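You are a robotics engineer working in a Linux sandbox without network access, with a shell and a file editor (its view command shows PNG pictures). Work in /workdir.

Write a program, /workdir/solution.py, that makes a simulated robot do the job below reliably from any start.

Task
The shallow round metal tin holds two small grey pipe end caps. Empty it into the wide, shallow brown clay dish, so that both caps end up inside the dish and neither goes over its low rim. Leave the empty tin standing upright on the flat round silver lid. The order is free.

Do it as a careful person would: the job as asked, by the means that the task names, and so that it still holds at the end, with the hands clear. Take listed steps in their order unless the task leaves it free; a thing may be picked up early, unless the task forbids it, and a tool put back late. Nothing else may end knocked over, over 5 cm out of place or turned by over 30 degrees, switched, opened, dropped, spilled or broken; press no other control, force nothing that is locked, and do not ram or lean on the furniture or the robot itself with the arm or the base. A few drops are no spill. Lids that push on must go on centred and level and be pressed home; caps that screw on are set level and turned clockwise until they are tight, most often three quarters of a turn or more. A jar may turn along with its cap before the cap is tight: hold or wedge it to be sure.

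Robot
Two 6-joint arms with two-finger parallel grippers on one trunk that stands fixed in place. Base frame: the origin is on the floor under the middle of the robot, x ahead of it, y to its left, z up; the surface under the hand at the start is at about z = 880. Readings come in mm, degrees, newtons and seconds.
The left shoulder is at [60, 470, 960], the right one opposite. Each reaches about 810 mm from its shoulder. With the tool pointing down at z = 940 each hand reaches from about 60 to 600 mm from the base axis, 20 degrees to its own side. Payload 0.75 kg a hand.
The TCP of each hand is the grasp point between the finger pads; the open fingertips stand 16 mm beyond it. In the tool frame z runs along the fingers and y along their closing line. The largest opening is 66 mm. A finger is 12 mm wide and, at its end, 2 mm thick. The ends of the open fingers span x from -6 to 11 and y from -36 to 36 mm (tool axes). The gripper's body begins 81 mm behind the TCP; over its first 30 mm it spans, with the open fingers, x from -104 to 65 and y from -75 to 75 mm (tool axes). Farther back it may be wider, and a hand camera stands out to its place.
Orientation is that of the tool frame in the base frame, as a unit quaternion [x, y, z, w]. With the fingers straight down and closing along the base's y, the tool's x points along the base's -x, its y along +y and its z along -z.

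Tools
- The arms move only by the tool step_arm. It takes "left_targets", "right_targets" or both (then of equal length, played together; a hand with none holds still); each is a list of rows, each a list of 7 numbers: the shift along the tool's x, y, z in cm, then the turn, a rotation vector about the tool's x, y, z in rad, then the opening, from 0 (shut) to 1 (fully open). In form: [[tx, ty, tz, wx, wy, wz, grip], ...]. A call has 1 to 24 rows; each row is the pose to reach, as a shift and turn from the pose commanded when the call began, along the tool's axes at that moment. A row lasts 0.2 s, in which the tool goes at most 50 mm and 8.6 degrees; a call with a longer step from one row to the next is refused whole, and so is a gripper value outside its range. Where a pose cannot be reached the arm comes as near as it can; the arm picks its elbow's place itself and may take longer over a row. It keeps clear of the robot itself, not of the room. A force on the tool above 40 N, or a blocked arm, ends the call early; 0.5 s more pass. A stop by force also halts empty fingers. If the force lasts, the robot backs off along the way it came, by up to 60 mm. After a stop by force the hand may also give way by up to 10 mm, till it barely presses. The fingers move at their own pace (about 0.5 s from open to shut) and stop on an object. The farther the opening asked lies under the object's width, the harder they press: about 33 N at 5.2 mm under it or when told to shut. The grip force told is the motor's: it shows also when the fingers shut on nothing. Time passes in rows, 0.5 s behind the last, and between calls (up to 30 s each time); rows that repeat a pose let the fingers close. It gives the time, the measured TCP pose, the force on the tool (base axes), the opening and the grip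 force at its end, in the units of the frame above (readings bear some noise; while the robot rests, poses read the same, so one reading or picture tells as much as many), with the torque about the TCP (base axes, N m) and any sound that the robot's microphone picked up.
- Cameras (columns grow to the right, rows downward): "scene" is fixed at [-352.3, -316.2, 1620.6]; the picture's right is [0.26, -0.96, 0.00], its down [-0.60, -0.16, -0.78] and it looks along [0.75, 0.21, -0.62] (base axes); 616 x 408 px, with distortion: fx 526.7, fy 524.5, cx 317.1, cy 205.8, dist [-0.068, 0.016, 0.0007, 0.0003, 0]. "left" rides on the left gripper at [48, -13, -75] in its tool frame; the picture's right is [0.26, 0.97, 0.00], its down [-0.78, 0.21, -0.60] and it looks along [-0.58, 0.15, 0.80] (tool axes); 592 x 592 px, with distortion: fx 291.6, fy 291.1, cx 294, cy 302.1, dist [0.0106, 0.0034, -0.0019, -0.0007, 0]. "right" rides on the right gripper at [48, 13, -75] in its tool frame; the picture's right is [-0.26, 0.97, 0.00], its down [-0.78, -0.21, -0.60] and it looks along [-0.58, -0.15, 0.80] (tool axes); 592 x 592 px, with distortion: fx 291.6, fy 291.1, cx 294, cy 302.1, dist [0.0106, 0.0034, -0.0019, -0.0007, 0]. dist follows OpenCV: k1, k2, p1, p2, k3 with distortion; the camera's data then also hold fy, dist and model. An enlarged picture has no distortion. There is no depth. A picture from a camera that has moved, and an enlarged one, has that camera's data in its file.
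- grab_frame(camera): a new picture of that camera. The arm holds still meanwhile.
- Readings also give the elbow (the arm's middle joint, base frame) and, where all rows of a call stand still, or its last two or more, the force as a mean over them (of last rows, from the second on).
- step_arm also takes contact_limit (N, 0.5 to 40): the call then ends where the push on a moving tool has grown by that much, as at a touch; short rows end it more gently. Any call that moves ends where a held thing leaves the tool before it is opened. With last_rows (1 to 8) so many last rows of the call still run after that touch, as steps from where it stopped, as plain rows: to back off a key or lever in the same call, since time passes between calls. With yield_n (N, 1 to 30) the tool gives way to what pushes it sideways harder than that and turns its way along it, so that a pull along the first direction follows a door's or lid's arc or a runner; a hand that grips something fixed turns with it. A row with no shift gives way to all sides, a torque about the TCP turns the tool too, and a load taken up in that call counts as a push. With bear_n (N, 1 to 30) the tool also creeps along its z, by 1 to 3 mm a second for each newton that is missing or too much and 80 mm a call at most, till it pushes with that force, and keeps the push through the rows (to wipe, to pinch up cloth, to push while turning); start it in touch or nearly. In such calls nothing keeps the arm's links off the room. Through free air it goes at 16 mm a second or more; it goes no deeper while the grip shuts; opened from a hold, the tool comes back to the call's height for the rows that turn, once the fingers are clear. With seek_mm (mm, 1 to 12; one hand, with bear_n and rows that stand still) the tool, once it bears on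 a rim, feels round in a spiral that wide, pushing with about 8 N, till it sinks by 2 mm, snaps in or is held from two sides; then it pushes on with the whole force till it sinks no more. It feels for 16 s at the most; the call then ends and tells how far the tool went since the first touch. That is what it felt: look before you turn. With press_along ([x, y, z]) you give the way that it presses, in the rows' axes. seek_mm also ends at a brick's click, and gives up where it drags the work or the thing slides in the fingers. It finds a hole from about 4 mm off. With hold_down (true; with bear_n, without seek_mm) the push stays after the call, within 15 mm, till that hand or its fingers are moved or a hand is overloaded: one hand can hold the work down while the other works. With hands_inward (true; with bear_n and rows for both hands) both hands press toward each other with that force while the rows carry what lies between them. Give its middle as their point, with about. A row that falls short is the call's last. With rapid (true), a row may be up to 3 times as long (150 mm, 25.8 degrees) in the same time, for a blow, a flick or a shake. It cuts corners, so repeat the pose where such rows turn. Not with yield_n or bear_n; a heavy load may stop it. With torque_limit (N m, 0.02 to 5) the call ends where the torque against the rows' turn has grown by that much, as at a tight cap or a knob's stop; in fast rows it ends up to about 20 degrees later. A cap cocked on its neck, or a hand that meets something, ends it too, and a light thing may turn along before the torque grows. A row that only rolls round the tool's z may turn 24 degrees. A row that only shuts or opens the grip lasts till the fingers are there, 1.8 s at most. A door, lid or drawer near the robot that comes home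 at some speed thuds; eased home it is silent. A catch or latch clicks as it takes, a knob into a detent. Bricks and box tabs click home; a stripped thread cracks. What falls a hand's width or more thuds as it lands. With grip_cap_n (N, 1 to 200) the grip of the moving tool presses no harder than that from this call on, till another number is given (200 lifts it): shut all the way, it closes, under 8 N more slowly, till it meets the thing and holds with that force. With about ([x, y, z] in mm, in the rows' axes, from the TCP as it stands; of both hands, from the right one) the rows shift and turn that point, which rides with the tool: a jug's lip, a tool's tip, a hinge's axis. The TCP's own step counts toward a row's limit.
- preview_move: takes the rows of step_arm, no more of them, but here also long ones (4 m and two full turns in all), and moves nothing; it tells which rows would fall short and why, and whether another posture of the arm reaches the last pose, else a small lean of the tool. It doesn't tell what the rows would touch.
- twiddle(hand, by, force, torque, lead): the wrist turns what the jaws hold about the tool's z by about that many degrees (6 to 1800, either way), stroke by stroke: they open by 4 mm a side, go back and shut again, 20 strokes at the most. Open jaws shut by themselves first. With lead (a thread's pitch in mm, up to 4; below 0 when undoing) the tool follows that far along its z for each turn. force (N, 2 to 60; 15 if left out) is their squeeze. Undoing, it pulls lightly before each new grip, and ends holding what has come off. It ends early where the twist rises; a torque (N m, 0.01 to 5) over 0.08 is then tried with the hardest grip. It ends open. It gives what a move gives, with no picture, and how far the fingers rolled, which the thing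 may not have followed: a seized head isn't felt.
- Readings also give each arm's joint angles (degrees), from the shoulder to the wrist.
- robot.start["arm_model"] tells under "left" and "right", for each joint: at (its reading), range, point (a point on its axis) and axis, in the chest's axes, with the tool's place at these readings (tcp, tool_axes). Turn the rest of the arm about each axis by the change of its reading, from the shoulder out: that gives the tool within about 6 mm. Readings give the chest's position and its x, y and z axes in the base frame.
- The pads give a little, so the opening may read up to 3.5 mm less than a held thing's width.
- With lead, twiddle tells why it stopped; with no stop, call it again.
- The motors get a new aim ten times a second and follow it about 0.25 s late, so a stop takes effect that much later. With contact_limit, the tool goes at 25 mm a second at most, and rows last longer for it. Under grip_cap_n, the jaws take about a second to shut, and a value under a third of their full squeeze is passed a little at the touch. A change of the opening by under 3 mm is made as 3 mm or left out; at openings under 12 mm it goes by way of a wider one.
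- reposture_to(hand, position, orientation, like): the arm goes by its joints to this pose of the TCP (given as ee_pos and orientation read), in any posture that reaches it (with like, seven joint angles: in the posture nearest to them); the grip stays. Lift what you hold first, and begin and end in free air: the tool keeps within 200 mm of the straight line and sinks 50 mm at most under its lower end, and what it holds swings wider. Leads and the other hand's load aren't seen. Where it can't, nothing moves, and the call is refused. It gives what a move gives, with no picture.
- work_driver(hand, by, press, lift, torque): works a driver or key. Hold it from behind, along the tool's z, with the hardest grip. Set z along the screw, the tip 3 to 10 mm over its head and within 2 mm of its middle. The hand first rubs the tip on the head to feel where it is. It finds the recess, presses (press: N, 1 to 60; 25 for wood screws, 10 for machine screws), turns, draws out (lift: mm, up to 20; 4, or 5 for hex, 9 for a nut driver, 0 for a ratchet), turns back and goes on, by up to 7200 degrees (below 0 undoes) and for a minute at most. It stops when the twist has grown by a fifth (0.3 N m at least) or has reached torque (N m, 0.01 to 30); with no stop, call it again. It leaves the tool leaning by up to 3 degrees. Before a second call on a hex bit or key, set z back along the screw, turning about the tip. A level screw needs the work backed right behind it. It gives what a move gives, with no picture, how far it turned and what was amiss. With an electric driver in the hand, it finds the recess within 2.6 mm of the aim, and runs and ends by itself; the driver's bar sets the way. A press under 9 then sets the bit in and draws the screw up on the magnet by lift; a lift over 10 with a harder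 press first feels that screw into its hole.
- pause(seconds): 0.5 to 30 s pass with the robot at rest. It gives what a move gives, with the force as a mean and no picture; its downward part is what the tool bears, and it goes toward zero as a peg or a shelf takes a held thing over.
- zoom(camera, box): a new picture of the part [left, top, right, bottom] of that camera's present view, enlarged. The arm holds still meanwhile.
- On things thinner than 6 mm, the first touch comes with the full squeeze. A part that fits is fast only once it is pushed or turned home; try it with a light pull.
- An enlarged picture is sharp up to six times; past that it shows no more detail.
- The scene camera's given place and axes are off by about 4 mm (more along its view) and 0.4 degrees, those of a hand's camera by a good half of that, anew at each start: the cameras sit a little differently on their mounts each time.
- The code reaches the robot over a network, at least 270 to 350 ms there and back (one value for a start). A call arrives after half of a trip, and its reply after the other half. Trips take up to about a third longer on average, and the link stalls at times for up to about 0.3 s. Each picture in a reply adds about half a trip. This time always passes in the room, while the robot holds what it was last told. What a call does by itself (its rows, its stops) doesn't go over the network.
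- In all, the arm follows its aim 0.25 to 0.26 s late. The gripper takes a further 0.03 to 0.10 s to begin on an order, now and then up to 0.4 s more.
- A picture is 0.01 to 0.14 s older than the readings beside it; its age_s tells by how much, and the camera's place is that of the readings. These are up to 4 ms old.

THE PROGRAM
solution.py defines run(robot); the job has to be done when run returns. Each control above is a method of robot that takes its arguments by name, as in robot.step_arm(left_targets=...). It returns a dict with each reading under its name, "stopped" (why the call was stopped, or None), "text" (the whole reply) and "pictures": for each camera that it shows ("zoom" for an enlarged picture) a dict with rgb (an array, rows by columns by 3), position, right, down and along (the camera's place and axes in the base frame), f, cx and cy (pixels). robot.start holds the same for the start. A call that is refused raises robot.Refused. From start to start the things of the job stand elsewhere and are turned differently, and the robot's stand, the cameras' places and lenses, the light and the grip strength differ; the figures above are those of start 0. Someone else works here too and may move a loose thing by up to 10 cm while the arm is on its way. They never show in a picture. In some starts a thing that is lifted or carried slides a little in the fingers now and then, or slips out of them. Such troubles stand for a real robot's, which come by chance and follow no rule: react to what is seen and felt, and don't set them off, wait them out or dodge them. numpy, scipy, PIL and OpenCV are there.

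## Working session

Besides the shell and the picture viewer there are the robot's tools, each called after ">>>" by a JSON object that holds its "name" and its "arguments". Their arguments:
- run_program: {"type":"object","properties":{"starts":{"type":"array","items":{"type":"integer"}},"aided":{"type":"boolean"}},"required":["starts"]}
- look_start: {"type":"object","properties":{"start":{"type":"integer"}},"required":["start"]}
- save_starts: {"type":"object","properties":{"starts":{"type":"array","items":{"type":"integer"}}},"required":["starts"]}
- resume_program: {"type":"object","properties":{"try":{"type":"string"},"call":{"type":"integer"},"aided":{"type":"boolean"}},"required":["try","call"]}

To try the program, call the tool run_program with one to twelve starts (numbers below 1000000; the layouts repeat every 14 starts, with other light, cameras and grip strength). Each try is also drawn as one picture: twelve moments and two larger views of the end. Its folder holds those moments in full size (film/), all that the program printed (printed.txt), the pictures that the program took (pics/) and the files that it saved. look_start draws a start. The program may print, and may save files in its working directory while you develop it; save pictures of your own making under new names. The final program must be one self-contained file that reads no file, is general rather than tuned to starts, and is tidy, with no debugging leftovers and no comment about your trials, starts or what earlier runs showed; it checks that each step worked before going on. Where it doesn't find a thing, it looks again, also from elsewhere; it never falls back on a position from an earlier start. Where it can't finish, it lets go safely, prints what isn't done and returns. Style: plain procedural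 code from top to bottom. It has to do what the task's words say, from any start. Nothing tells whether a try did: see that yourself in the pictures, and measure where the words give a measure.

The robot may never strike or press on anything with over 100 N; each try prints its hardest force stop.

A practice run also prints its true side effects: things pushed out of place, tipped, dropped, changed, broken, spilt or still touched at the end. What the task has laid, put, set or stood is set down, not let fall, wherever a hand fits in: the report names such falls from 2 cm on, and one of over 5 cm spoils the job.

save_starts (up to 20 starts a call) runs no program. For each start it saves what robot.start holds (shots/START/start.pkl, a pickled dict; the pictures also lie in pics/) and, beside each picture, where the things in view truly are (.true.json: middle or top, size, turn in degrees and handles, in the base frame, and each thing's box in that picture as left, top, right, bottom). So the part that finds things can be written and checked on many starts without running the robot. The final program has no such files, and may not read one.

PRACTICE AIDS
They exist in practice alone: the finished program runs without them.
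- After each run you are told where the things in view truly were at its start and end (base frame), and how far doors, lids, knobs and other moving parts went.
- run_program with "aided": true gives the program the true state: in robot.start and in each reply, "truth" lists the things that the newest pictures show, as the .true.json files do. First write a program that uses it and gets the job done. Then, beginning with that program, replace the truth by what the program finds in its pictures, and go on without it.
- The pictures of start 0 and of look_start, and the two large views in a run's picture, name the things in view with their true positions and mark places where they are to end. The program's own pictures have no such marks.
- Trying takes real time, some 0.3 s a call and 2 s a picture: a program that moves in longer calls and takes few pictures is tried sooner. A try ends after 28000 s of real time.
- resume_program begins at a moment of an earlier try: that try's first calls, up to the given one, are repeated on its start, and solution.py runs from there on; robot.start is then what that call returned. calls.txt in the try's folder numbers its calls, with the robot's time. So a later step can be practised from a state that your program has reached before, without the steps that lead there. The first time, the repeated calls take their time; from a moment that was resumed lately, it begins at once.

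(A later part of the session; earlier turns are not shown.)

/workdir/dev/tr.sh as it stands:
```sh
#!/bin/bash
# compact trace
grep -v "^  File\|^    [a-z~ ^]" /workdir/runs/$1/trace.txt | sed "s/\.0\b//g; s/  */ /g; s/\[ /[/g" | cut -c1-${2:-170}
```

>>> {"name": "run_program", "arguments": {"starts": [19,44,45,46], "aided": true}}

```text
start 19: the program ran to its end; ended at 130 s after 65 calls; force stops 0; side effects: none; picture: runs/012_start19/film.png
truly, at the start (base frame, mm): pipe end cap middle [460.0, -200.0, 893.0], turned -90.0 degrees; clay dish middle [460.0, -360.0, 898.0], turned -90.0 degrees; pipe end cap middle [460.0, -240.0, 893.0], turned -90.0 degrees; pad tin middle [460.0, -220.0, 895.0], turned -90.0 degrees; tin lid middle [439.0, -61.0, 882.0], turned 180.0 degrees; motor oil can middle [455.0, -565.0, 1047.0], turned -94.0 degrees; forty millimetre deck screw middle [366.0, -393.0, 883.0], turned -20.0 degrees; forty millimetre deck screw middle [318.0, -411.0, 883.0], turned -60.0 degrees; tap spout middle [632.0, 519.0, 976.0], turned to -40.0 degrees (shut -60.0, open 60.0); rusty nipple middle [559.0, -254.0, 894.0], turned -102.0 degrees; coffee maker stop button middle [671.0, -280.0, 1112.0], slid to -0.0 (shut 0.0, open 4.0); black hose middle [638.0, -396.0, 913.0]; sprinkler base middle [640.0, -443.0, 931.0], turned -90.0 degrees; tap lever middle [726.0, 422.0, 998.0], turned to -0.0 degrees (shut 0.0, open 30.0); brew button middle [673.0, -240.0, 1112.0], slid to -0.0 (shut 0.0, open 4.0); forty millimetre deck screw middle [312.0, -135.0, 883.0], turned -72.0 degrees
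truly, at the end (base frame, mm): pipe end cap middle [431.0, -384.0, 893.0], turned 33.0 degrees; clay dish middle [460.0, -360.0, 898.0], turned -90.0 degrees; pipe end cap middle [421.0, -365.0, 893.0], turned 83.0 degrees; pad tin middle [441.0, -64.0, 899.0], turned -16.0 degrees; forty millimetre deck screw middle [312.0, -135.0, 883.0], turned -72.0 degrees; forty millimetre deck screw middle [355.0, -130.0, 883.0], turned -5.0 degrees; forty millimetre deck screw middle [366.0, -393.0, 883.0], turned -20.0 degrees; forty millimetre deck screw middle [318.0, -411.0, 883.0], turned -60.0 degrees; tap spout middle [632.0, 519.0, 976.0], turned to -40.0 degrees (shut -60.0, open 60.0); duct tape middle [336.0, -57.0, 905.0], turned -90.0 degrees; pole clamp middle [553.0, -105.0, 1059.0], turned -90.0 degrees; rusty nipple middle [559.0, -254.0, 894.0], turned -102.0 degrees; tap lever middle [726.0, 422.0, 998.0], turned to -0.0 degrees (shut 0.0, open 30.0); motor oil can middle [455.0, -565.0, 1047.0], turned -94.0 degrees; corroded flat bar middle [621.0, -240.0, 912.0], turned -102.0 degrees; old pipe middle [614.0, -238.0, 892.0], turned -89.0 degrees
truly, parts that move: tap spout turns from -60 (shut) to 60 (open) degrees: -40 at the start, -40 to -40 on the way, -40 at the end; coffee maker stop button slides from 0 (shut) to 4 (open) mm: -0 at the start, -0 to -0 on the way, -0 at the end; tap lever turns from 0 (shut) to 30 (open) degrees: -0 at the start, -0 to -0 on the way, -0 at the end; brew button slides from 0 (shut) to 4 (open) mm: -0 at the start, -0 to -0 on the way, -0 at the end

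start 44: the program ran to its end; ended at 121 s after 59 calls; force stops 0; side effects: none; picture: runs/012_start44/film.png
truly, at the start (base frame, mm): pipe end cap middle [560.0, -150.0, 893.0], turned -90.0 degrees; clay dish middle [560.0, -310.0, 898.0], turned -90.0 degrees; pipe end cap middle [560.0, -190.0, 893.0], turned -90.0 degrees; pad tin middle [560.0, -170.0, 895.0], turned -90.0 degrees; tin lid middle [543.0, -66.0, 882.0], turned -8.0 degrees; duct tape middle [436.0, -7.0, 905.0], turned -90.0 degrees; forty millimetre deck screw middle [418.0, -361.0, 883.0], turned -60.0 degrees; forty millimetre deck screw middle [466.0, -343.0, 883.0], turned -20.0 degrees; forty millimetre deck screw middle [412.0, -85.0, 883.0], turned -72.0 degrees; forty millimetre deck screw middle [455.0, -80.0, 883.0], turned -5.0 degrees; motor oil can middle [555.0, -515.0, 1047.0], turned -94.0 degrees; drip emitter middle [596.0, 69.0, 890.0], turned -90.0 degrees; pole clamp middle [653.0, -55.0, 1059.0], turned -90.0 degrees; rusty nipple middle [659.0, -204.0, 894.0], turned -102.0 degrees; corroded flat bar middle [721.0, -190.0, 912.0], turned -102.0 degrees; coffee maker stop button middle [771.0, -230.0, 1112.0], slid to -0.0 (shut 0.0, open 4.0)
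truly, at the end (base frame, mm): pipe end cap middle [534.0, -329.0, 893.0], turned 74.0 degrees; clay dish middle [560.0, -310.0, 898.0], turned -90.0 degrees; pipe end cap middle [520.0, -308.0, 893.0], turned 130.0 degrees; pad tin middle [543.0, -68.0, 899.0], turned -28.0 degrees; tin lid middle [543.0, -66.0, 882.0], turned -8.0 degrees; duct tape middle [436.0, -7.0, 905.0], turned -90.0 degrees; forty millimetre deck screw middle [412.0, -85.0, 883.0], turned -72.0 degrees; forty millimetre deck screw middle [418.0, -361.0, 883.0], turned -60.0 degrees; forty millimetre deck screw middle [455.0, -80.0, 883.0], turned -5.0 degrees; forty millimetre deck screw middle [466.0, -343.0, 883.0], turned -20.0 degrees; drip emitter middle [596.0, 69.0, 890.0], turned -90.0 degrees; pole clamp middle [653.0, -55.0, 1059.0], turned -90.0 degrees; rusty nipple middle [659.0, -204.0, 894.0], turned -102.0 degrees; motor oil can middle [555.0, -515.0, 1047.0], turned -94.0 degrees
truly, parts that move: coffee maker stop button slides from 0 (shut) to 4 (open) mm: -0 at the start, -0 to -0 on the way, -0 at the end; brew button slides from 0 (shut) to 4 (open) mm: -0 at the start, -0 to -0 on the way, -0 at the end

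start 45: the program ran to its end; ended at 119 s after 60 calls; force stops 0; side effects: none; picture: runs/012_start45/film.png
truly, at the start (base frame, mm): pipe end cap middle [480.0, -142.0, 893.0], turned -98.0 degrees; clay dish middle [510.0, -310.0, 898.0], turned -90.0 degrees; pipe end cap middle [474.0, -182.0, 893.0], turned -98.0 degrees; pad tin middle [477.0, -162.0, 895.0], turned -98.0 degrees; tin lid middle [475.0, -66.0, 882.0], turned -90.0 degrees; duct tape middle [386.0, -7.0, 905.0], turned -90.0 degrees; forty millimetre deck screw middle [362.0, -85.0, 883.0], turned -72.0 degrees; forty millimetre deck screw middle [405.0, -80.0, 883.0], turned -5.0 degrees; forty millimetre deck screw middle [368.0, -361.0, 883.0], turned -60.0 degrees; forty millimetre deck screw middle [416.0, -343.0, 883.0], turned -20.0 degrees; drip emitter middle [546.0, 69.0, 890.0], turned -90.0 degrees; pole clamp middle [603.0, -55.0, 1059.0], turned -90.0 degrees; motor oil can middle [505.0, -515.0, 1047.0], turned -94.0 degrees; rusty nipple middle [609.0, -204.0, 894.0], turned -102.0 degrees; coffee maker stop button middle [721.0, -230.0, 1112.0], slid to -0.0 (shut 0.0, open 4.0); brew button middle [723.0, -190.0, 1112.0], slid to -0.0 (shut 0.0, open 4.0)
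truly, at the end (base frame, mm): pipe end cap middle [477.0, -328.0, 893.0], turned 73.0 degrees; clay dish middle [510.0, -310.0, 898.0], turned -90.0 degrees; pipe end cap middle [466.0, -308.0, 893.0], turned 81.0 degrees; pad tin middle [475.0, -64.0, 899.0], turned -45.0 degrees; tin lid middle [475.0, -66.0, 882.0], turned -90.0 degrees; duct tape middle [386.0, -7.0, 905.0], turned -90.0 degrees; forty millimetre deck screw middle [362.0, -85.0, 883.0], turned -72.0 degrees; forty millimetre deck screw middle [368.0, -361.0, 883.0], turned -60.0 degrees; forty millimetre deck screw middle [416.0, -343.0, 883.0], turned -20.0 degrees; forty millimetre deck screw middle [405.0, -80.0, 883.0], turned -5.0 degrees; drip emitter middle [546.0, 69.0, 890.0], turned -90.0 degrees; pole clamp middle [603.0, -55.0, 1059.0], turned -90.0 degrees; rusty nipple middle [609.0, -204.0, 894.0], turned -102.0 degrees; motor oil can middle [505.0, -515.0, 1047.0], turned -94.0 degrees; corroded flat bar middle [671.0, -190.0, 912.0], turned -102.0 degrees; old pipe middle [664.0, -188.0, 892.0], turned -89.0 degrees
truly, parts that move: coffee maker stop button slides from 0 (shut) to 4 (open) mm: -0 at the start, -0 to -0 on the way, -0 at the end; brew button slides from 0 (shut) to 4 (open) mm: -0 at the start, -0 to -0 on the way, -0 at the end

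start 46: the program ran to its end; ended at 142 s after 72 calls; force stops 0; side effects: none; picture: runs/012_start46/film.png
truly, at the start (base frame, mm): pipe end cap middle [460.0, -150.0, 893.0], turned -90.0 degrees; clay dish middle [460.0, -310.0, 898.0], turned -90.0 degrees; pipe end cap middle [460.0, -190.0, 893.0], turned -90.0 degrees; pad tin middle [460.0, -170.0, 895.0], turned -90.0 degrees; tin lid middle [447.0, -48.0, 882.0], turned -166.0 degrees; forty millimetre deck screw middle [318.0, -361.0, 883.0], turned -60.0 degrees; forty millimetre deck screw middle [366.0, -343.0, 883.0], turned -20.0 degrees; tap spout middle [632.0, 569.0, 976.0], turned to -40.0 degrees (shut -60.0, open 60.0); motor oil can middle [455.0, -515.0, 1047.0], turned -94.0 degrees; forty millimetre deck screw middle [312.0, -85.0, 883.0], turned -72.0 degrees; forty millimetre deck screw middle [355.0, -80.0, 883.0], turned -5.0 degrees; tap lever middle [726.0, 472.0, 998.0], turned to -0.0 degrees (shut 0.0, open 30.0); rusty nipple middle [559.0, -204.0, 894.0], turned -102.0 degrees; duct tape middle [336.0, -7.0, 905.0], turned -90.0 degrees; pole clamp middle [553.0, -55.0, 1059.0], turned -90.0 degrees; coffee maker stop button middle [671.0, -230.0, 1112.0], slid to -0.0 (shut 0.0, open 4.0)
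truly, at the end (base frame, mm): pipe end cap middle [412.0, -322.0, 895.0], turned 63.0 degrees; clay dish middle [460.0, -310.0, 898.0], turned -90.0 degrees; pipe end cap middle [421.0, -301.0, 893.0], turned 10.0 degrees; pad tin middle [445.0, -47.0, 899.0], turned -16.0 degrees; forty millimetre deck screw middle [312.0, -85.0, 883.0], turned -72.0 degrees; forty millimetre deck screw middle [355.0, -80.0, 883.0], turned -5.0 degrees; forty millimetre deck screw middle [366.0, -343.0, 883.0], turned -20.0 degrees; forty millimetre deck screw middle [318.0, -361.0, 883.0], turned -60.0 degrees; duct tape middle [336.0, -7.0, 905.0], turned -90.0 degrees; tap spout middle [632.0, 569.0, 976.0], turned to -40.0 degrees (shut -60.0, open 60.0); pole clamp middle [553.0, -55.0, 1059.0], turned -90.0 degrees; rusty nipple middle [559.0, -204.0, 894.0], turned -102.0 degrees; tap lever middle [726.0, 472.0, 998.0], turned to -0.0 degrees (shut 0.0, open 30.0); motor oil can middle [455.0, -515.0, 1047.0], turned -94.0 degrees; corroded flat bar middle [621.0, -190.0, 912.0], turned -102.0 degrees; old pipe middle [614.0, -188.0, 892.0], turned -89.0 degrees
truly, parts that move: tap spout turns from -60 (shut) to 60 (open) degrees: -40 at the start, -40 to -40 on the way, -40 at the end; tap lever turns from 0 (shut) to 30 (open) degrees: -0 at the start, -0 to -0 on the way, -0 at the end; coffee maker stop button slides from 0 (shut) to 4 (open) mm: -0 at the start, -0 to -0 on the way, -0 at the end; brew button slides from 0 (shut) to 4 (open) mm: -0 at the start, -0 to -0 on the way, -0 at the end; coffee pad drawer slides from 0 (shut) to 95 (open) mm: 0 at the start, 0 to 0 on the way, 0 at the end
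Setback: the arm stopped: stopped in row 5 (right hand): the held thing left the tool; the commanded pose is now the measured one
```

```bash
cd /workdir && cp dev/main.py dev/main_012.py; dev/tr.sh 012_start46 150 | sed -n '17,75p'; tail -1 runs/012_start46/trace.txt
```

```text
 take_stock (2, False)
== grip_tin call 10 t 20
 stance -39 lean 40
 move c11 t24 [437.2 -201.4 976.3] err [0.5 -0.5 0.6 -0.4 0.2 0.4] op 49.9 Fz -2 q [49. 20. 87. -37. 80. -78.]
 look #6 True [('cap', [460, -150, 893], 0), ('cap', [460, -190, 893], 0), ('tin', [460, -170, 895], 0)]
 find tin 1 [468.4 -167.6 910. ] 1.39 next 0.23 moved 1 [('tin', [460, -170, 895], 0)]
 move c13 t27 [437.4 -200.9 929.5] err [0.2 -0.7 -0.2 0.1 0.1 -0.5] op 18 Fz 5.8 q [49. 24. 92. -39. 75. -73.]
 look #7 True [('cap', [460, -150, 893], 0), ('cap', [460, -190, 893], 0), ('tin', [460, -170, 895], 0)]
 find tin 1 [466.8 -167.7 910. ] 1.51 next 0.30 moved 2 [('tin', [460, -170, 895], 0)]
 move c15 t30 [436.5 -202.1 905.5] err [0.8 -1.8 -0.2 -0.3 0. -0.1] op 18 Fz 4.7 q [50. 26. 94. -40. 72. -70.]
 move c16 t31 [436.5 -202.2 905.2] err [0.8 -1.9 -0.5 -0.4 0. -0.3] op 18 Fz 5 q [50. 26. 94. -40. 72. -70.]
 move c17 t32 [436.8 -200.6 904.2] err [1.1 -0.3 -1.5 0.1 0. 0.1] op 18 Fz -0.1 q [50. 26. 94. -40. 72. -70.]
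 !! call 19 step_arm stopped in row 5 (right hand): the held thing left the tool; the commanded pose is now the measured one {'stopped in row 5 (right
 SETBACK in grip_tin the arm stopped: stopped in row 5 (right hand): the held thing left the tool; the commanded pose is now the measured one
== recover call 19 t 36.6
 move c21 t40 [434.7 -198.7 991.2] err [-0.6 0.5 1.2 -0. -0.4 0.4] op 34.1 Fz -7.9 q [50. 20. 86. -37. 83. -80.]
== take_stock call 21 t 40.4
== seek call 21 t 40.4
 stance -14 lean 37
 move c22 t42 [418.5 -175. 1033.5] err [-1.2 -0.3 -1.3 0.4 0. 0.3] op 66 Fz 1.9 q [51. 9. 91. -33. 72. -103.]
 look #9 True [('cap', [450, -146, 893], 0), ('cap', [457, -190, 893], 0), ('tin', [455, -171, 895], 0)]
 rim [0.77, 0.74] mid [463.1 -169.2 894.2] tilt 0.1 [('tin', [455, -171, 895], 0)]
 find_fallen_tin True
 find lid 1 [460.5 -48.6 884. ] 0.84 next 0.13 moved 4 [('lid', [447, -48, 882], 0)]
== seek call 24 t 42.5
 stance -29 lean 37
 move c25 t49 [420.4 -303.2 1037.6] err [-0.2 -0.4 2.8 0.4 -0.4 0.1] op 66 Fz 2.4 q [39. -2. 105. -34. 71. -99.]
 look #12 True [('cap', [450, -146, 893], 0), ('cap', [457, -190, 893], 0), ('tin', [455, -171, 895], 0)]
 find dish 1 [468.2 -308.3 917. ] 1.58 next 0.21 moved 1 [('dish', [460, -310, 898], 0)]
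 caps_in_dish 0
 find lid 1 [455.5 -43.1 884. ] 0.32 next 0.14 NONE [('lid', [447, -48, 882], 0)]
 take_stock (2, False)
== grip_tin call 27 t 49
 stance -39 lean 40
 move c28 t54 [432.9 -203.2 979.6] err [0.9 -1.2 4.6 0.5 -0.5 0.1] op 51.1 Fz -2.8 q [50. 20. 89. -38. 80. -78.]
 look #15 True [('cap', [450, -146, 893], 0), ('cap', [457, -190, 893], 0), ('tin', [455, -171, 895], 0)]
 find tin 1 [464.6 -168.4 909.2] 1.51 next 0.23 moved 2 [('tin', [455, -171, 895], 0)]
 move c30 t58 [433.9 -201. 930.2] err [0.4 0.2 1.3 -0. -0.3 -0.3] op 27 Fz 5.3 q [50. 23. 93. -39. 74. -73.]
 look #16 True [('cap', [450, -146, 893], 0), ('cap', [457, -190, 893], 0), ('tin', [455, -171, 895], 0)]
 find tin 1 [462.9 -168.7 909.2] 1.50 next 0.23 moved 2 [('tin', [455, -171, 895], 0)]
 move c32 t61 [431.6 -201.2 904.6] err [-0.3 0.3 -0.3 0. 0.2 -0.1] op 18 Fz 5.4 q [50. 25. 95. -40. 72. -70.]
 move c33 t62 [431.6 -201.2 904.4] err [-0.2 0.2 -0.5 -0. 0.1 -0. ] op 18 Fz 6.2 q [50. 25. 95. -40. 72. -70.]
 move c35 t66 [432.1 -200.1 940.3] err [0.3 1.3 -4.6 -0.7 0.4 0.1] op 3.7 Fz -9.1 q [50. 22. 92. -39. 76. -74.]
== pour call 35 t 66
 look #17 True [('cap', [442, -141, 932], 6), ('cap', [456, -186, 932], 6), ('tin', [453, -170, 934], 6)]
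 rim [0.33, 0.73] mid [461. -169.2 934. ] tilt 5.7 [('tin', [454, -170, 935], 6)]
 held True [-1.1 -2.8 4.3 4.7 -3.6 0.1]
 find dish 2 [467.1 -307.5 917. ] 1.26 next 0.27 moved 1 [('dish', [460, -310, 898], 0)]
 move c38 t70 [431.3 -202.8 952.9] err [-0.5 0.7 0.2 -0.2 0.3 0. ] op 3.7 Fz -6.8 q [50. 21. 91. -38. 77. -75.]
 move c39 t75 [488. -250.5 975.6] err [-1.1 0.6 0.1 -0.1 0.5 0.4] op 3.7 Fz 2.9 q [24. 28. 67. 7. 92. -1.]
 look #19 True [('cap', [484, -311, 948], 34), ('cap', [474, -292, 947], 34), ('tin', [500, -290, 966], 34)]
 rim [0.36, -0.11] mid [508. -289.2 961.2] tilt 39.2 [('tin', [500, -290, 967], 34)]
 held True [4. -1.5 3.4 6.1 2.2 -0.1]
 find dish 2 [468.5 -304.6 917. ] 0.83 next 0.21 moved 3 [('dish', [460, -310, 898], 0)]
 move c42 t81 [459. -262.7 969.8] err [-1.1 -2.1 3.3 0.8 -0.3 0.3] op 3.7 Fz -0.7 q [25. -1. 120. 7. 21. -3.]
 move c43 t85 [429. -267.9 963.4] err [-0.9 4.8 1.8 0.5 0.3 0.5] op 3.7 Fz 7.5 q [27. 2. 147. 7. -42. -5.]
 move c45 t91 [490.4 -248.2 963.5] err [-0.3 -0.8 -3. -1.1 -0.1 -0.1] op 3.1 Fz -5.6 q [24. 28. 67. 7. 90. -2.]
 move c46 t92 [491.9 -248.5 974.8] err [1.2 -1.1 -5.8 -0.2 0.5 -0.2] op 3.1 Fz -5.5 q [24. 28. 65. 7. 93. -1.]
 look #21 True [('cap', [412, -322, 895], 90), ('cap', [421, -301, 893], 180), ('tin', [502, -289, 965], 28)]
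cpu 43 errors [ 1.   0.2 -0.4 -3.8 -3.8 -0.3 -7.2  6.  -0.5 -0.1  0.1  0.1  1.7  2.3  5.  -0.   0.  -0. ] lag 
```

>>> {"name": "run_program", "arguments": {"starts": [47,48,49,50,51,52,53,54,55,56], "aided": true}}

```text
start 47: the program ran to its end; ended at 135 s after 61 calls; force stops 0; side effects: none; picture: runs/013_start47/film.png
truly, at the start (base frame, mm): pipe end cap middle [460.0, -200.0, 893.0], turned -90.0 degrees; clay dish middle [460.0, -360.0, 898.0], turned -90.0 degrees; pipe end cap middle [460.0, -240.0, 893.0], turned -90.0 degrees; pad tin middle [460.0, -220.0, 895.0], turned -90.0 degrees; tin lid middle [439.0, -61.0, 882.0], turned 180.0 degrees; motor oil can middle [455.0, -565.0, 1047.0], turned -94.0 degrees; forty millimetre deck screw middle [318.0, -411.0, 883.0], turned -60.0 degrees; forty millimetre deck screw middle [366.0, -393.0, 883.0], turned -20.0 degrees; tap spout middle [632.0, 519.0, 976.0], turned to -40.0 degrees (shut -60.0, open 60.0); tap lever middle [726.0, 422.0, 998.0], turned to -0.0 degrees (shut 0.0, open 30.0); sprinkler base middle [640.0, -443.0, 931.0], turned -90.0 degrees; black hose middle [638.0, -396.0, 913.0]; rusty nipple middle [559.0, -254.0, 894.0], turned -102.0 degrees; coffee maker stop button middle [671.0, -280.0, 1112.0], slid to -0.0 (shut 0.0, open 4.0); forty millimetre deck screw middle [312.0, -135.0, 883.0], turned -72.0 degrees; forty millimetre deck screw middle [355.0, -130.0, 883.0], turned -5.0 degrees
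truly, at the end (base frame, mm): pipe end cap middle [435.0, -386.0, 893.0], turned 23.0 degrees; clay dish middle [460.0, -360.0, 898.0], turned -90.0 degrees; pipe end cap middle [424.0, -366.0, 893.0], turned 57.0 degrees; pad tin middle [442.0, -60.0, 899.0], turned -19.0 degrees; forty millimetre deck screw middle [312.0, -135.0, 883.0], turned -72.0 degrees; forty millimetre deck screw middle [355.0, -130.0, 883.0], turned -5.0 degrees; forty millimetre deck screw middle [366.0, -393.0, 883.0], turned -20.0 degrees; forty millimetre deck screw middle [318.0, -411.0, 883.0], turned -60.0 degrees; tap spout middle [632.0, 519.0, 976.0], turned to -40.0 degrees (shut -60.0, open 60.0); duct tape middle [336.0, -57.0, 905.0], turned -90.0 degrees; pole clamp middle [553.0, -105.0, 1059.0], turned -90.0 degrees; rusty nipple middle [559.0, -254.0, 894.0], turned -102.0 degrees; tap lever middle [726.0, 422.0, 998.0], turned to -0.0 degrees (shut 0.0, open 30.0); motor oil can middle [455.0, -565.0, 1047.0], turned -94.0 degrees; corroded flat bar middle [621.0, -240.0, 912.0], turned -102.0 degrees; old pipe middle [614.0, -238.0, 892.0], turned -89.0 degrees
truly, parts that move: tap spout turns from -60 (shut) to 60 (open) degrees: -40 at the start, -40 to -40 on the way, -40 at the end; tap lever turns from 0 (shut) to 30 (open) degrees: -0 at the start, -0 to -0 on the way, -0 at the end; coffee maker stop button slides from 0 (shut) to 4 (open) mm: -0 at the start, -0 to -0 on the way, -0 at the end; brew button slides from 0 (shut) to 4 (open) mm: -0 at the start, -0 to -0 on the way, -0 at the end

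start 48: the program ran to its end; ended at 162 s after 76 calls; force stops 0; side effects: none; picture: runs/013_start48/film.png
truly, at the start (base frame, mm): pipe end cap middle [339.0, -200.0, 893.0], turned -92.0 degrees; clay dish middle [410.0, -360.0, 898.0], turned -90.0 degrees; pipe end cap middle [337.0, -240.0, 893.0], turned -92.0 degrees; pad tin middle [338.0, -220.0, 895.0], turned -92.0 degrees; tin lid middle [375.0, -116.0, 882.0], turned -90.0 degrees; tap spout middle [582.0, 519.0, 976.0], turned to -40.0 degrees (shut -60.0, open 60.0); forty millimetre deck screw middle [268.0, -411.0, 883.0], turned -60.0 degrees; forty millimetre deck screw middle [316.0, -393.0, 883.0], turned -20.0 degrees; forty millimetre deck screw middle [262.0, -135.0, 883.0], turned -72.0 degrees; motor oil can middle [405.0, -565.0, 1047.0], turned -94.0 degrees; tap lever middle [676.0, 422.0, 998.0], turned to -0.0 degrees (shut 0.0, open 30.0); forty millimetre deck screw middle [305.0, -130.0, 883.0], turned -5.0 degrees; rusty nipple middle [509.0, -254.0, 894.0], turned -102.0 degrees; duct tape middle [286.0, -57.0, 905.0], turned -90.0 degrees; pole clamp middle [503.0, -105.0, 1059.0], turned -90.0 degrees; coffee maker stop button middle [621.0, -280.0, 1112.0], slid to -0.0 (shut 0.0, open 4.0)
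truly, at the end (base frame, mm): pipe end cap middle [383.0, -378.0, 893.0], turned 59.0 degrees; clay dish middle [410.0, -360.0, 898.0], turned -90.0 degrees; pipe end cap middle [375.0, -357.0, 893.0], turned 90.0 degrees; pad tin middle [376.0, -115.0, 899.0], turned -44.0 degrees; tap spout middle [582.0, 519.0, 976.0], turned to -40.0 degrees (shut -60.0, open 60.0); forty millimetre deck screw middle [262.0, -135.0, 883.0], turned -72.0 degrees; forty millimetre deck screw middle [305.0, -130.0, 883.0], turned -5.0 degrees; forty millimetre deck screw middle [316.0, -393.0, 883.0], turned -20.0 degrees; forty millimetre deck screw middle [268.0, -411.0, 883.0], turned -60.0 degrees; pole clamp middle [503.0, -105.0, 1059.0], turned -90.0 degrees; duct tape middle [286.0, -57.0, 905.0], turned -90.0 degrees; rusty nipple middle [509.0, -254.0, 894.0], turned -102.0 degrees; tap lever middle [676.0, 422.0, 998.0], turned to -0.0 degrees (shut 0.0, open 30.0); corroded flat bar middle [571.0, -240.0, 912.0], turned -102.0 degrees; old pipe middle [564.0, -238.0, 892.0], turned -89.0 degrees; motor oil can middle [405.0, -565.0, 1047.0], turned -94.0 degrees
truly, parts that move: tap spout turns from -60 (shut) to 60 (open) degrees: -40 at the start, -40 to -40 on the way, -40 at the end; tap lever turns from 0 (shut) to 30 (open) degrees: -0 at the start, -0 to -0 on the way, -0 at the end; coffee maker stop button slides from 0 (shut) to 4 (open) mm: -0 at the start, -0 to -0 on the way, -0 at the end
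Setback: the arm stopped: stopped in row 1 (right hand): the held thing left the tool; the commanded pose is now the measured one
Setback: a place is out of reach

start 49: the program ran to its end; ended at 124 s after 58 calls; force stops 0; side effects: none; picture: runs/013_start49/film.png
truly, at the start (base frame, mm): pipe end cap middle [460.0, -150.0, 893.0], turned -90.0 degrees; clay dish middle [460.0, -310.0, 898.0], turned -90.0 degrees; pipe end cap middle [460.0, -190.0, 893.0], turned -90.0 degrees; pad tin middle [460.0, -170.0, 895.0], turned -90.0 degrees; tin lid middle [448.0, -40.0, 882.0], turned -91.0 degrees; duct tape middle [336.0, -7.0, 905.0], turned -90.0 degrees; forty millimetre deck screw middle [312.0, -85.0, 883.0], turned -72.0 degrees; forty millimetre deck screw middle [355.0, -80.0, 883.0], turned -5.0 degrees; pole clamp middle [553.0, -55.0, 1059.0], turned -90.0 degrees; drip emitter middle [496.0, 69.0, 890.0], turned -90.0 degrees; forty millimetre deck screw middle [318.0, -361.0, 883.0], turned -60.0 degrees; forty millimetre deck screw middle [366.0, -343.0, 883.0], turned -20.0 degrees; motor oil can middle [455.0, -515.0, 1047.0], turned -94.0 degrees; coffee maker stop button middle [671.0, -230.0, 1112.0], slid to -0.0 (shut 0.0, open 4.0); brew button middle [673.0, -190.0, 1112.0], slid to -0.0 (shut 0.0, open 4.0); rusty nipple middle [559.0, -204.0, 894.0], turned -102.0 degrees
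truly, at the end (base frame, mm): pipe end cap middle [438.0, -334.0, 893.0], turned 50.0 degrees; clay dish middle [460.0, -310.0, 898.0], turned -90.0 degrees; pipe end cap middle [410.0, -310.0, 893.0], turned 135.0 degrees; pad tin middle [450.0, -42.0, 899.0], turned -16.0 degrees; tin lid middle [448.0, -40.0, 882.0], turned -91.0 degrees; duct tape middle [336.0, -7.0, 905.0], turned -90.0 degrees; forty millimetre deck screw middle [312.0, -85.0, 883.0], turned -72.0 degrees; forty millimetre deck screw middle [366.0, -343.0, 883.0], turned -20.0 degrees; forty millimetre deck screw middle [355.0, -80.0, 883.0], turned -5.0 degrees; forty millimetre deck screw middle [318.0, -361.0, 883.0], turned -60.0 degrees; pole clamp middle [553.0, -55.0, 1059.0], turned -90.0 degrees; rusty nipple middle [559.0, -204.0, 894.0], turned -102.0 degrees; drip emitter middle [496.0, 69.0, 890.0], turned -90.0 degrees; motor oil can middle [455.0, -515.0, 1047.0], turned -94.0 degrees; corroded flat bar middle [621.0, -190.0, 912.0], turned -102.0 degrees; old pipe middle [614.0, -188.0, 892.0], turned -89.0 degrees
truly, parts that move: coffee maker stop button slides from 0 (shut) to 4 (open) mm: -0 at the start, -0 to -0 on the way, -0 at the end; brew button slides from 0 (shut) to 4 (open) mm: -0 at the start, -0 to -0 on the way, -0 at the end; coffee pad drawer slides from 0 (shut) to 95 (open) mm: 0 at the start, 0 to 0 on the way, 0 at the end

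start 50: the program ran to its end; ended at 128 s after 60 calls; force stops 0; side effects: none; picture: runs/013_start50/film.png
truly, at the start (base frame, mm): pipe end cap middle [460.0, -150.0, 893.0], turned -90.0 degrees; clay dish middle [460.0, -310.0, 898.0], turned -90.0 degrees; pipe end cap middle [460.0, -190.0, 893.0], turned -90.0 degrees; pad tin middle [460.0, -170.0, 895.0], turned -90.0 degrees; tin lid middle [441.0, -9.0, 882.0], turned -179.0 degrees; duct tape middle [336.0, -7.0, 905.0], turned -90.0 degrees; forty millimetre deck screw middle [366.0, -343.0, 883.0], turned -20.0 degrees; forty millimetre deck screw middle [318.0, -361.0, 883.0], turned -60.0 degrees; motor oil can middle [455.0, -515.0, 1047.0], turned -94.0 degrees; forty millimetre deck screw middle [312.0, -85.0, 883.0], turned -72.0 degrees; forty millimetre deck screw middle [355.0, -80.0, 883.0], turned -5.0 degrees; pole clamp middle [553.0, -55.0, 1059.0], turned -90.0 degrees; drip emitter middle [496.0, 69.0, 890.0], turned -90.0 degrees; rusty nipple middle [559.0, -204.0, 894.0], turned -102.0 degrees; coffee maker stop button middle [671.0, -230.0, 1112.0], slid to -0.0 (shut 0.0, open 4.0); brew button middle [673.0, -190.0, 1112.0], slid to -0.0 (shut 0.0, open 4.0)
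truly, at the end (base frame, mm): pipe end cap middle [432.0, -341.0, 893.0], turned 19.0 degrees; clay dish middle [460.0, -310.0, 898.0], turned -90.0 degrees; pipe end cap middle [424.0, -309.0, 893.0], turned 78.0 degrees; pad tin middle [440.0, -6.0, 899.0], turned -19.0 degrees; tin lid middle [441.0, -9.0, 882.0], turned -179.0 degrees; duct tape middle [336.0, -7.0, 905.0], turned -90.0 degrees; forty millimetre deck screw middle [366.0, -343.0, 883.0], turned -20.0 degrees; forty millimetre deck screw middle [312.0, -85.0, 883.0], turned -72.0 degrees; forty millimetre deck screw middle [355.0, -80.0, 883.0], turned -5.0 degrees; forty millimetre deck screw middle [318.0, -361.0, 883.0], turned -60.0 degrees; rusty nipple middle [559.0, -204.0, 894.0], turned -102.0 degrees; pole clamp middle [553.0, -55.0, 1059.0], turned -90.0 degrees; drip emitter middle [496.0, 69.0, 890.0], turned -90.0 degrees; corroded flat bar middle [621.0, -190.0, 912.0], turned -102.0 degrees; old pipe middle [614.0, -188.0, 892.0], turned -89.0 degrees; motor oil can middle [455.0, -515.0, 1047.0], turned -94.0 degrees
truly, parts that move: coffee maker stop button slides from 0 (shut) to 4 (open) mm: -0 at the start, -0 to -0 on the way, -0 at the end; brew button slides from 0 (shut) to 4 (open) mm: -0 at the start, -0 to -0 on the way, -0 at the end; coffee pad drawer slides from 0 (shut) to 95 (open) mm: 0 at the start, 0 to 0 on the way, 0 at the end

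start 51: the program ran to its end; ended at 124 s after 58 calls; force stops 0; side effects: none; picture: runs/013_start51/film.png
truly, at the start (base frame, mm): pipe end cap middle [482.0, -142.0, 893.0], turned -79.0 degrees; clay dish middle [510.0, -310.0, 898.0], turned -90.0 degrees; pipe end cap middle [490.0, -182.0, 893.0], turned -79.0 degrees; pad tin middle [486.0, -162.0, 895.0], turned -79.0 degrees; tin lid middle [494.0, -37.0, 882.0], turned 172.0 degrees; duct tape middle [386.0, -7.0, 905.0], turned -90.0 degrees; forty millimetre deck screw middle [368.0, -361.0, 883.0], turned -60.0 degrees; forty millimetre deck screw middle [416.0, -343.0, 883.0], turned -20.0 degrees; forty millimetre deck screw middle [362.0, -85.0, 883.0], turned -72.0 degrees; forty millimetre deck screw middle [405.0, -80.0, 883.0], turned -5.0 degrees; motor oil can middle [505.0, -515.0, 1047.0], turned -94.0 degrees; drip emitter middle [546.0, 69.0, 890.0], turned -90.0 degrees; pole clamp middle [603.0, -55.0, 1059.0], turned -90.0 degrees; rusty nipple middle [609.0, -204.0, 894.0], turned -102.0 degrees; corroded flat bar middle [671.0, -190.0, 912.0], turned -102.0 degrees; old pipe middle [664.0, -188.0, 892.0], turned -89.0 degrees
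truly, at the end (base frame, mm): pipe end cap middle [464.0, -329.0, 895.0], turned 81.0 degrees; clay dish middle [510.0, -310.0, 898.0], turned -90.0 degrees; pipe end cap middle [460.0, -303.0, 895.0], turned 86.0 degrees; pad tin middle [494.0, -40.0, 899.0], turned -13.0 degrees; tin lid middle [494.0, -37.0, 882.0], turned 172.0 degrees; duct tape middle [386.0, -7.0, 905.0], turned -90.0 degrees; forty millimetre deck screw middle [362.0, -85.0, 883.0], turned -72.0 degrees; forty millimetre deck screw middle [368.0, -361.0, 883.0], turned -60.0 degrees; forty millimetre deck screw middle [416.0, -343.0, 883.0], turned -20.0 degrees; forty millimetre deck screw middle [405.0, -80.0, 883.0], turned -5.0 degrees; drip emitter middle [546.0, 69.0, 890.0], turned -90.0 degrees; pole clamp middle [603.0, -55.0, 1059.0], turned -90.0 degrees; rusty nipple middle [609.0, -204.0, 894.0], turned -102.0 degrees; motor oil can middle [505.0, -515.0, 1047.0], turned -94.0 degrees; corroded flat bar middle [671.0, -190.0, 912.0], turned -102.0 degrees; old pipe middle [664.0, -188.0, 892.0], turned -89.0 degrees
truly, parts that move: coffee pad drawer slides from 0 (shut) to 95 (open) mm: 0 at the start, 0 to 0 on the way, 0 at the end

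start 52: the program ran to its end; ended at 122 s after 56 calls; force stops 0; side effects: none; picture: runs/013_start52/film.png
truly, at the start (base frame, mm): pipe end cap middle [460.0, -150.0, 893.0], turned -90.0 degrees; clay dish middle [460.0, -310.0, 898.0], turned -90.0 degrees; pipe end cap middle [460.0, -190.0, 893.0], turned -90.0 degrees; pad tin middle [460.0, -170.0, 895.0], turned -90.0 degrees; tin lid middle [452.0, -45.0, 882.0], turned -179.0 degrees; forty millimetre deck screw middle [318.0, -361.0, 883.0], turned -60.0 degrees; forty millimetre deck screw middle [366.0, -343.0, 883.0], turned -20.0 degrees; tap spout middle [632.0, 569.0, 976.0], turned to -40.0 degrees (shut -60.0, open 60.0); forty millimetre deck screw middle [312.0, -85.0, 883.0], turned -72.0 degrees; motor oil can middle [455.0, -515.0, 1047.0], turned -94.0 degrees; forty millimetre deck screw middle [355.0, -80.0, 883.0], turned -5.0 degrees; rusty nipple middle [559.0, -204.0, 894.0], turned -102.0 degrees; duct tape middle [336.0, -7.0, 905.0], turned -90.0 degrees; pole clamp middle [553.0, -55.0, 1059.0], turned -90.0 degrees; tap lever middle [726.0, 472.0, 998.0], turned to -0.0 degrees (shut 0.0, open 30.0); coffee maker stop button middle [671.0, -230.0, 1112.0], slid to -0.0 (shut 0.0, open 4.0)
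truly, at the end (base frame, mm): pipe end cap middle [433.0, -339.0, 893.0], turned 110.0 degrees; clay dish middle [460.0, -310.0, 898.0], turned -90.0 degrees; pipe end cap middle [410.0, -324.0, 895.0], turned -168.0 degrees; pad tin middle [456.0, -48.0, 899.0], turned -18.0 degrees; forty millimetre deck screw middle [312.0, -85.0, 883.0], turned -72.0 degrees; forty millimetre deck screw middle [355.0, -80.0, 883.0], turned -5.0 degrees; forty millimetre deck screw middle [366.0, -343.0, 883.0], turned -20.0 degrees; forty millimetre deck screw middle [318.0, -361.0, 883.0], turned -60.0 degrees; duct tape middle [336.0, -7.0, 905.0], turned -90.0 degrees; tap spout middle [632.0, 569.0, 976.0], turned to -40.0 degrees (shut -60.0, open 60.0); pole clamp middle [553.0, -55.0, 1059.0], turned -90.0 degrees; rusty nipple middle [559.0, -204.0, 894.0], turned -102.0 degrees; tap lever middle [726.0, 472.0, 998.0], turned to -0.0 degrees (shut 0.0, open 30.0); motor oil can middle [455.0, -515.0, 1047.0], turned -94.0 degrees; corroded flat bar middle [621.0, -190.0, 912.0], turned -102.0 degrees; old pipe middle [614.0, -188.0, 892.0], turned -89.0 degrees
truly, parts that move: tap spout turns from -60 (shut) to 60 (open) degrees: -40 at the start, -40 to -40 on the way, -40 at the end; tap lever turns from 0 (shut) to 30 (open) degrees: -0 at the start, -0 to -0 on the way, -0 at the end; coffee maker stop button slides from 0 (shut) to 4 (open) mm: -0 at the start, -0 to -0 on the way, -0 at the end; brew button slides from 0 (shut) to 4 (open) mm: -0 at the start, -0 to -0 on the way, -0 at the end

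start 53: the program ran to its end; ended at 125 s after 58 calls; force stops 0; side effects: none; picture: runs/013_start53/film.png
truly, at the start (base frame, mm): pipe end cap middle [460.0, -200.0, 893.0], turned -90.0 degrees; clay dish middle [460.0, -360.0, 898.0], turned -90.0 degrees; pipe end cap middle [460.0, -240.0, 893.0], turned -90.0 degrees; pad tin middle [460.0, -220.0, 895.0], turned -90.0 degrees; tin lid middle [448.0, -68.0, 882.0], turned -93.0 degrees; forty millimetre deck screw middle [366.0, -393.0, 883.0], turned -20.0 degrees; forty millimetre deck screw middle [318.0, -411.0, 883.0], turned -60.0 degrees; tap spout middle [632.0, 519.0, 976.0], turned to -40.0 degrees (shut -60.0, open 60.0); motor oil can middle [455.0, -565.0, 1047.0], turned -94.0 degrees; forty millimetre deck screw middle [312.0, -135.0, 883.0], turned -72.0 degrees; forty millimetre deck screw middle [355.0, -130.0, 883.0], turned -5.0 degrees; pole clamp middle [553.0, -105.0, 1059.0], turned -90.0 degrees; rusty nipple middle [559.0, -254.0, 894.0], turned -102.0 degrees; coffee maker stop button middle [671.0, -280.0, 1112.0], slid to -0.0 (shut 0.0, open 4.0); duct tape middle [336.0, -57.0, 905.0], turned -90.0 degrees; brew button middle [673.0, -240.0, 1112.0], slid to -0.0 (shut 0.0, open 4.0)
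truly, at the end (base frame, mm): pipe end cap middle [457.0, -344.0, 893.0], turned 164.0 degrees; clay dish middle [460.0, -360.0, 898.0], turned -90.0 degrees; pipe end cap middle [440.0, -372.0, 893.0], turned 27.0 degrees; pad tin middle [450.0, -65.0, 899.0], turned -19.0 degrees; forty millimetre deck screw middle [312.0, -135.0, 883.0], turned -72.0 degrees; forty millimetre deck screw middle [355.0, -130.0, 883.0], turned -5.0 degrees; forty millimetre deck screw middle [366.0, -393.0, 883.0], turned -20.0 degrees; forty millimetre deck screw middle [318.0, -411.0, 883.0], turned -60.0 degrees; duct tape middle [336.0, -57.0, 905.0], turned -90.0 degrees; tap spout middle [632.0, 519.0, 976.0], turned to -40.0 degrees (shut -60.0, open 60.0); pole clamp middle [553.0, -105.0, 1059.0], turned -90.0 degrees; rusty nipple middle [559.0, -254.0, 894.0], turned -102.0 degrees; motor oil can middle [455.0, -565.0, 1047.0], turned -94.0 degrees; tap lever middle [726.0, 422.0, 998.0], turned to -0.0 degrees (shut 0.0, open 30.0); corroded flat bar middle [621.0, -240.0, 912.0], turned -102.0 degrees; old pipe middle [614.0, -238.0, 892.0], turned -89.0 degrees
truly, parts that move: tap spout turns from -60 (shut) to 60 (open) degrees: -40 at the start, -40 to -40 on the way, -40 at the end; coffee maker stop button slides from 0 (shut) to 4 (open) mm: -0 at the start, -0 to -0 on the way, -0 at the end; brew button slides from 0 (shut) to 4 (open) mm: -0 at the start, -0 to -0 on the way, -0 at the end; tap lever turns from 0 (shut) to 30 (open) degrees: -0 at the start, -0 to -0 on the way, -0 at the end

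start 54: the program ran to its end; ended at 124 s after 53 calls; force stops 0; side effects: none; picture: runs/013_start54/film.png
truly, at the start (base frame, mm): pipe end cap middle [460.0, -150.0, 893.0], turned -90.0 degrees; clay dish middle [460.0, -310.0, 898.0], turned -90.0 degrees; pipe end cap middle [460.0, -190.0, 893.0], turned -90.0 degrees; pad tin middle [460.0, -170.0, 895.0], turned -90.0 degrees; tin lid middle [440.0, -37.0, 882.0], turned 86.0 degrees; duct tape middle [336.0, -7.0, 905.0], turned -90.0 degrees; motor oil can middle [455.0, -515.0, 1047.0], turned -94.0 degrees; forty millimetre deck screw middle [366.0, -343.0, 883.0], turned -20.0 degrees; forty millimetre deck screw middle [318.0, -361.0, 883.0], turned -60.0 degrees; forty millimetre deck screw middle [312.0, -85.0, 883.0], turned -72.0 degrees; forty millimetre deck screw middle [355.0, -80.0, 883.0], turned -5.0 degrees; pole clamp middle [553.0, -55.0, 1059.0], turned -90.0 degrees; drip emitter middle [496.0, 69.0, 890.0], turned -90.0 degrees; rusty nipple middle [559.0, -204.0, 894.0], turned -102.0 degrees; coffee maker stop button middle [671.0, -230.0, 1112.0], slid to -0.0 (shut 0.0, open 4.0); black hose middle [638.0, -346.0, 913.0]
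truly, at the end (base frame, mm): pipe end cap middle [429.0, -343.0, 893.0], turned 125.0 degrees; clay dish middle [460.0, -310.0, 898.0], turned -90.0 degrees; pipe end cap middle [421.0, -319.0, 893.0], turned 37.0 degrees; pad tin middle [441.0, -37.0, 899.0], turned -18.0 degrees; tin lid middle [440.0, -37.0, 882.0], turned 86.0 degrees; duct tape middle [336.0, -7.0, 905.0], turned -90.0 degrees; forty millimetre deck screw middle [312.0, -85.0, 883.0], turned -72.0 degrees; forty millimetre deck screw middle [366.0, -343.0, 883.0], turned -20.0 degrees; forty millimetre deck screw middle [355.0, -80.0, 883.0], turned -5.0 degrees; forty millimetre deck screw middle [318.0, -361.0, 883.0], turned -60.0 degrees; pole clamp middle [553.0, -55.0, 1059.0], turned -90.0 degrees; rusty nipple middle [559.0, -204.0, 894.0], turned -102.0 degrees; drip emitter middle [496.0, 69.0, 890.0], turned -90.0 degrees; corroded flat bar middle [621.0, -190.0, 912.0], turned -102.0 degrees; motor oil can middle [455.0, -515.0, 1047.0], turned -94.0 degrees; old pipe middle [614.0, -188.0, 892.0], turned -89.0 degrees
truly, parts that move: coffee maker stop button slides from 0 (shut) to 4 (open) mm: -0 at the start, -0 to -0 on the way, -0 at the end; brew button slides from 0 (shut) to 4 (open) mm: -0 at the start, -0 to -0 on the way, -0 at the end; coffee pad drawer slides from 0 (shut) to 95 (open) mm: 0 at the start, 0 to 0 on the way, 0 at the end

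start 55: the program ran to its end; ended at 383 s after 191 calls; force stops 1, the hardest at 40 N; side effects: none; picture: runs/013_start55/film.png
truly, at the start (base frame, mm): pipe end cap middle [460.0, -150.0, 893.0], turned -90.0 degrees; clay dish middle [460.0, -310.0, 898.0], turned -90.0 degrees; pipe end cap middle [460.0, -190.0, 893.0], turned -90.0 degrees; pad tin middle [460.0, -170.0, 895.0], turned -90.0 degrees; tin lid middle [441.0, -42.0, 882.0], turned 87.0 degrees; duct tape middle [336.0, -7.0, 905.0], turned -90.0 degrees; forty millimetre deck screw middle [312.0, -85.0, 883.0], turned -72.0 degrees; forty millimetre deck screw middle [355.0, -80.0, 883.0], turned -5.0 degrees; pole clamp middle [553.0, -55.0, 1059.0], turned -90.0 degrees; drip emitter middle [496.0, 69.0, 890.0], turned -90.0 degrees; forty millimetre deck screw middle [318.0, -361.0, 883.0], turned -60.0 degrees; motor oil can middle [455.0, -515.0, 1047.0], turned -94.0 degrees; forty millimetre deck screw middle [366.0, -343.0, 883.0], turned -20.0 degrees; coffee maker stop button middle [671.0, -230.0, 1112.0], slid to -0.0 (shut 0.0, open 4.0); rusty nipple middle [559.0, -204.0, 894.0], turned -102.0 degrees; brew button middle [673.0, -190.0, 1112.0], slid to -0.0 (shut 0.0, open 4.0)
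truly, at the end (base frame, mm): pipe end cap middle [443.0, -329.0, 893.0], turned 55.0 degrees; clay dish middle [460.0, -310.0, 898.0], turned -90.0 degrees; pipe end cap middle [424.0, -316.0, 893.0], turned 27.0 degrees; pad tin middle [541.0, -317.0, 933.0], turned -120.0 degrees; tin lid middle [441.0, -42.0, 882.0], turned 87.0 degrees; rusty nipple middle [559.0, -204.0, 894.0], turned -102.0 degrees; corroded flat bar middle [620.0, -190.0, 912.0], turned -102.0 degrees; old pipe middle [614.0, -188.0, 892.0], turned -89.0 degrees; black hose middle [637.0, -346.0, 913.0]; corroded pipe middle [641.0, -195.0, 891.0], turned -89.0 degrees; sprinkler base middle [640.0, -393.0, 931.0], turned -90.0 degrees; forty millimetre deck screw middle [366.0, -343.0, 883.0], turned -20.0 degrees; duct tape middle [336.0, -7.0, 905.0], turned -90.0 degrees; coffee jug middle [724.0, -179.0, 972.0], turned -122.0 degrees; forty millimetre deck screw middle [318.0, -361.0, 883.0], turned -60.0 degrees; pole clamp middle [553.0, -55.0, 1059.0], turned -90.0 degrees
truly, parts that move: coffee maker stop button slides from 0 (shut) to 4 (open) mm: -0 at the start, -0 to -0 on the way, -0 at the end; brew button slides from 0 (shut) to 4 (open) mm: -0 at the start, -0 to -0 on the way, -0 at the end; coffee pad drawer slides from 0 (shut) to 95 (open) mm: 0 at the start, 0 to 0 on the way, 0 at the end
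Setback: the arm stopped: stopped in row 2 (right hand): the force on the tool passed its limit at 40 N (the readings are from after the stop); the commanded pose is now the measured one
Setback: a place is out of reach
Setback: a place is out of reach
Setback: a place is out of reach
Setback: a place is out of reach
Setback: a place is out of reach
Setback: a place is out of reach
Not done: 2 of the caps are not in the dish.

start 56: the program ran to its end; ended at 176 s after 82 calls; force stops 0; side effects: none; picture: runs/013_start56/film.png
truly, at the start (base frame, mm): pipe end cap middle [367.0, -139.0, 893.0], turned -94.0 degrees; clay dish middle [410.0, -310.0, 898.0], turned -90.0 degrees; pipe end cap middle [363.0, -179.0, 893.0], turned -94.0 degrees; pad tin middle [365.0, -159.0, 895.0], turned -94.0 degrees; tin lid middle [375.0, -66.0, 882.0], turned -90.0 degrees; motor oil can middle [405.0, -515.0, 1047.0], turned -94.0 degrees; forty millimetre deck screw middle [316.0, -343.0, 883.0], turned -20.0 degrees; forty millimetre deck screw middle [268.0, -361.0, 883.0], turned -60.0 degrees; coffee maker stop button middle [621.0, -230.0, 1112.0], slid to -0.0 (shut 0.0, open 4.0); tap spout middle [582.0, 569.0, 976.0], turned to -40.0 degrees (shut -60.0, open 60.0); rusty nipple middle [509.0, -204.0, 894.0], turned -102.0 degrees; sprinkler base middle [590.0, -393.0, 931.0], turned -90.0 degrees; black hose middle [588.0, -345.0, 913.0]; pole clamp middle [503.0, -55.0, 1059.0], turned -90.0 degrees; corroded flat bar middle [571.0, -190.0, 912.0], turned -102.0 degrees; forty millimetre deck screw middle [305.0, -80.0, 883.0], turned -5.0 degrees
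truly, at the end (base frame, mm): pipe end cap middle [370.0, -346.0, 896.0], turned 90.0 degrees; clay dish middle [410.0, -310.0, 898.0], turned -90.0 degrees; pipe end cap middle [361.0, -319.0, 893.0], turned 105.0 degrees; pad tin middle [374.0, -71.0, 899.0], turned 37.0 degrees; tin lid middle [375.0, -66.0, 882.0], turned -90.0 degrees; forty millimetre deck screw middle [262.0, -85.0, 883.0], turned -72.0 degrees; forty millimetre deck screw middle [305.0, -77.0, 883.0], turned -2.0 degrees; forty millimetre deck screw middle [316.0, -343.0, 883.0], turned -20.0 degrees; forty millimetre deck screw middle [268.0, -361.0, 883.0], turned -60.0 degrees; duct tape middle [286.0, -7.0, 905.0], turned -90.0 degrees; pole clamp middle [503.0, -55.0, 1059.0], turned -90.0 degrees; rusty nipple middle [509.0, -204.0, 894.0], turned -102.0 degrees; corroded flat bar middle [571.0, -190.0, 912.0], turned -102.0 degrees; old pipe middle [564.0, -188.0, 892.0], turned -89.0 degrees; motor oil can middle [405.0, -515.0, 1047.0], turned -94.0 degrees; tap spout middle [582.0, 569.0, 976.0], turned to -40.0 degrees (shut -60.0, open 60.0)
truly, parts that move: coffee maker stop button slides from 0 (shut) to 4 (open) mm: -0 at the start, -0 to -0 on the way, -0 at the end; tap spout turns from -60 (shut) to 60 (open) degrees: -40 at the start, -40 to -40 on the way, -40 at the end; brew button slides from 0 (shut) to 4 (open) mm: -0 at the start, -0 to -0 on the way, -0 at the end; coffee pad drawer slides from 0 (shut) to 95 (open) mm: 0 at the start, 0 to 0 on the way, 0 at the end
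Setback: a place is out of reach
```

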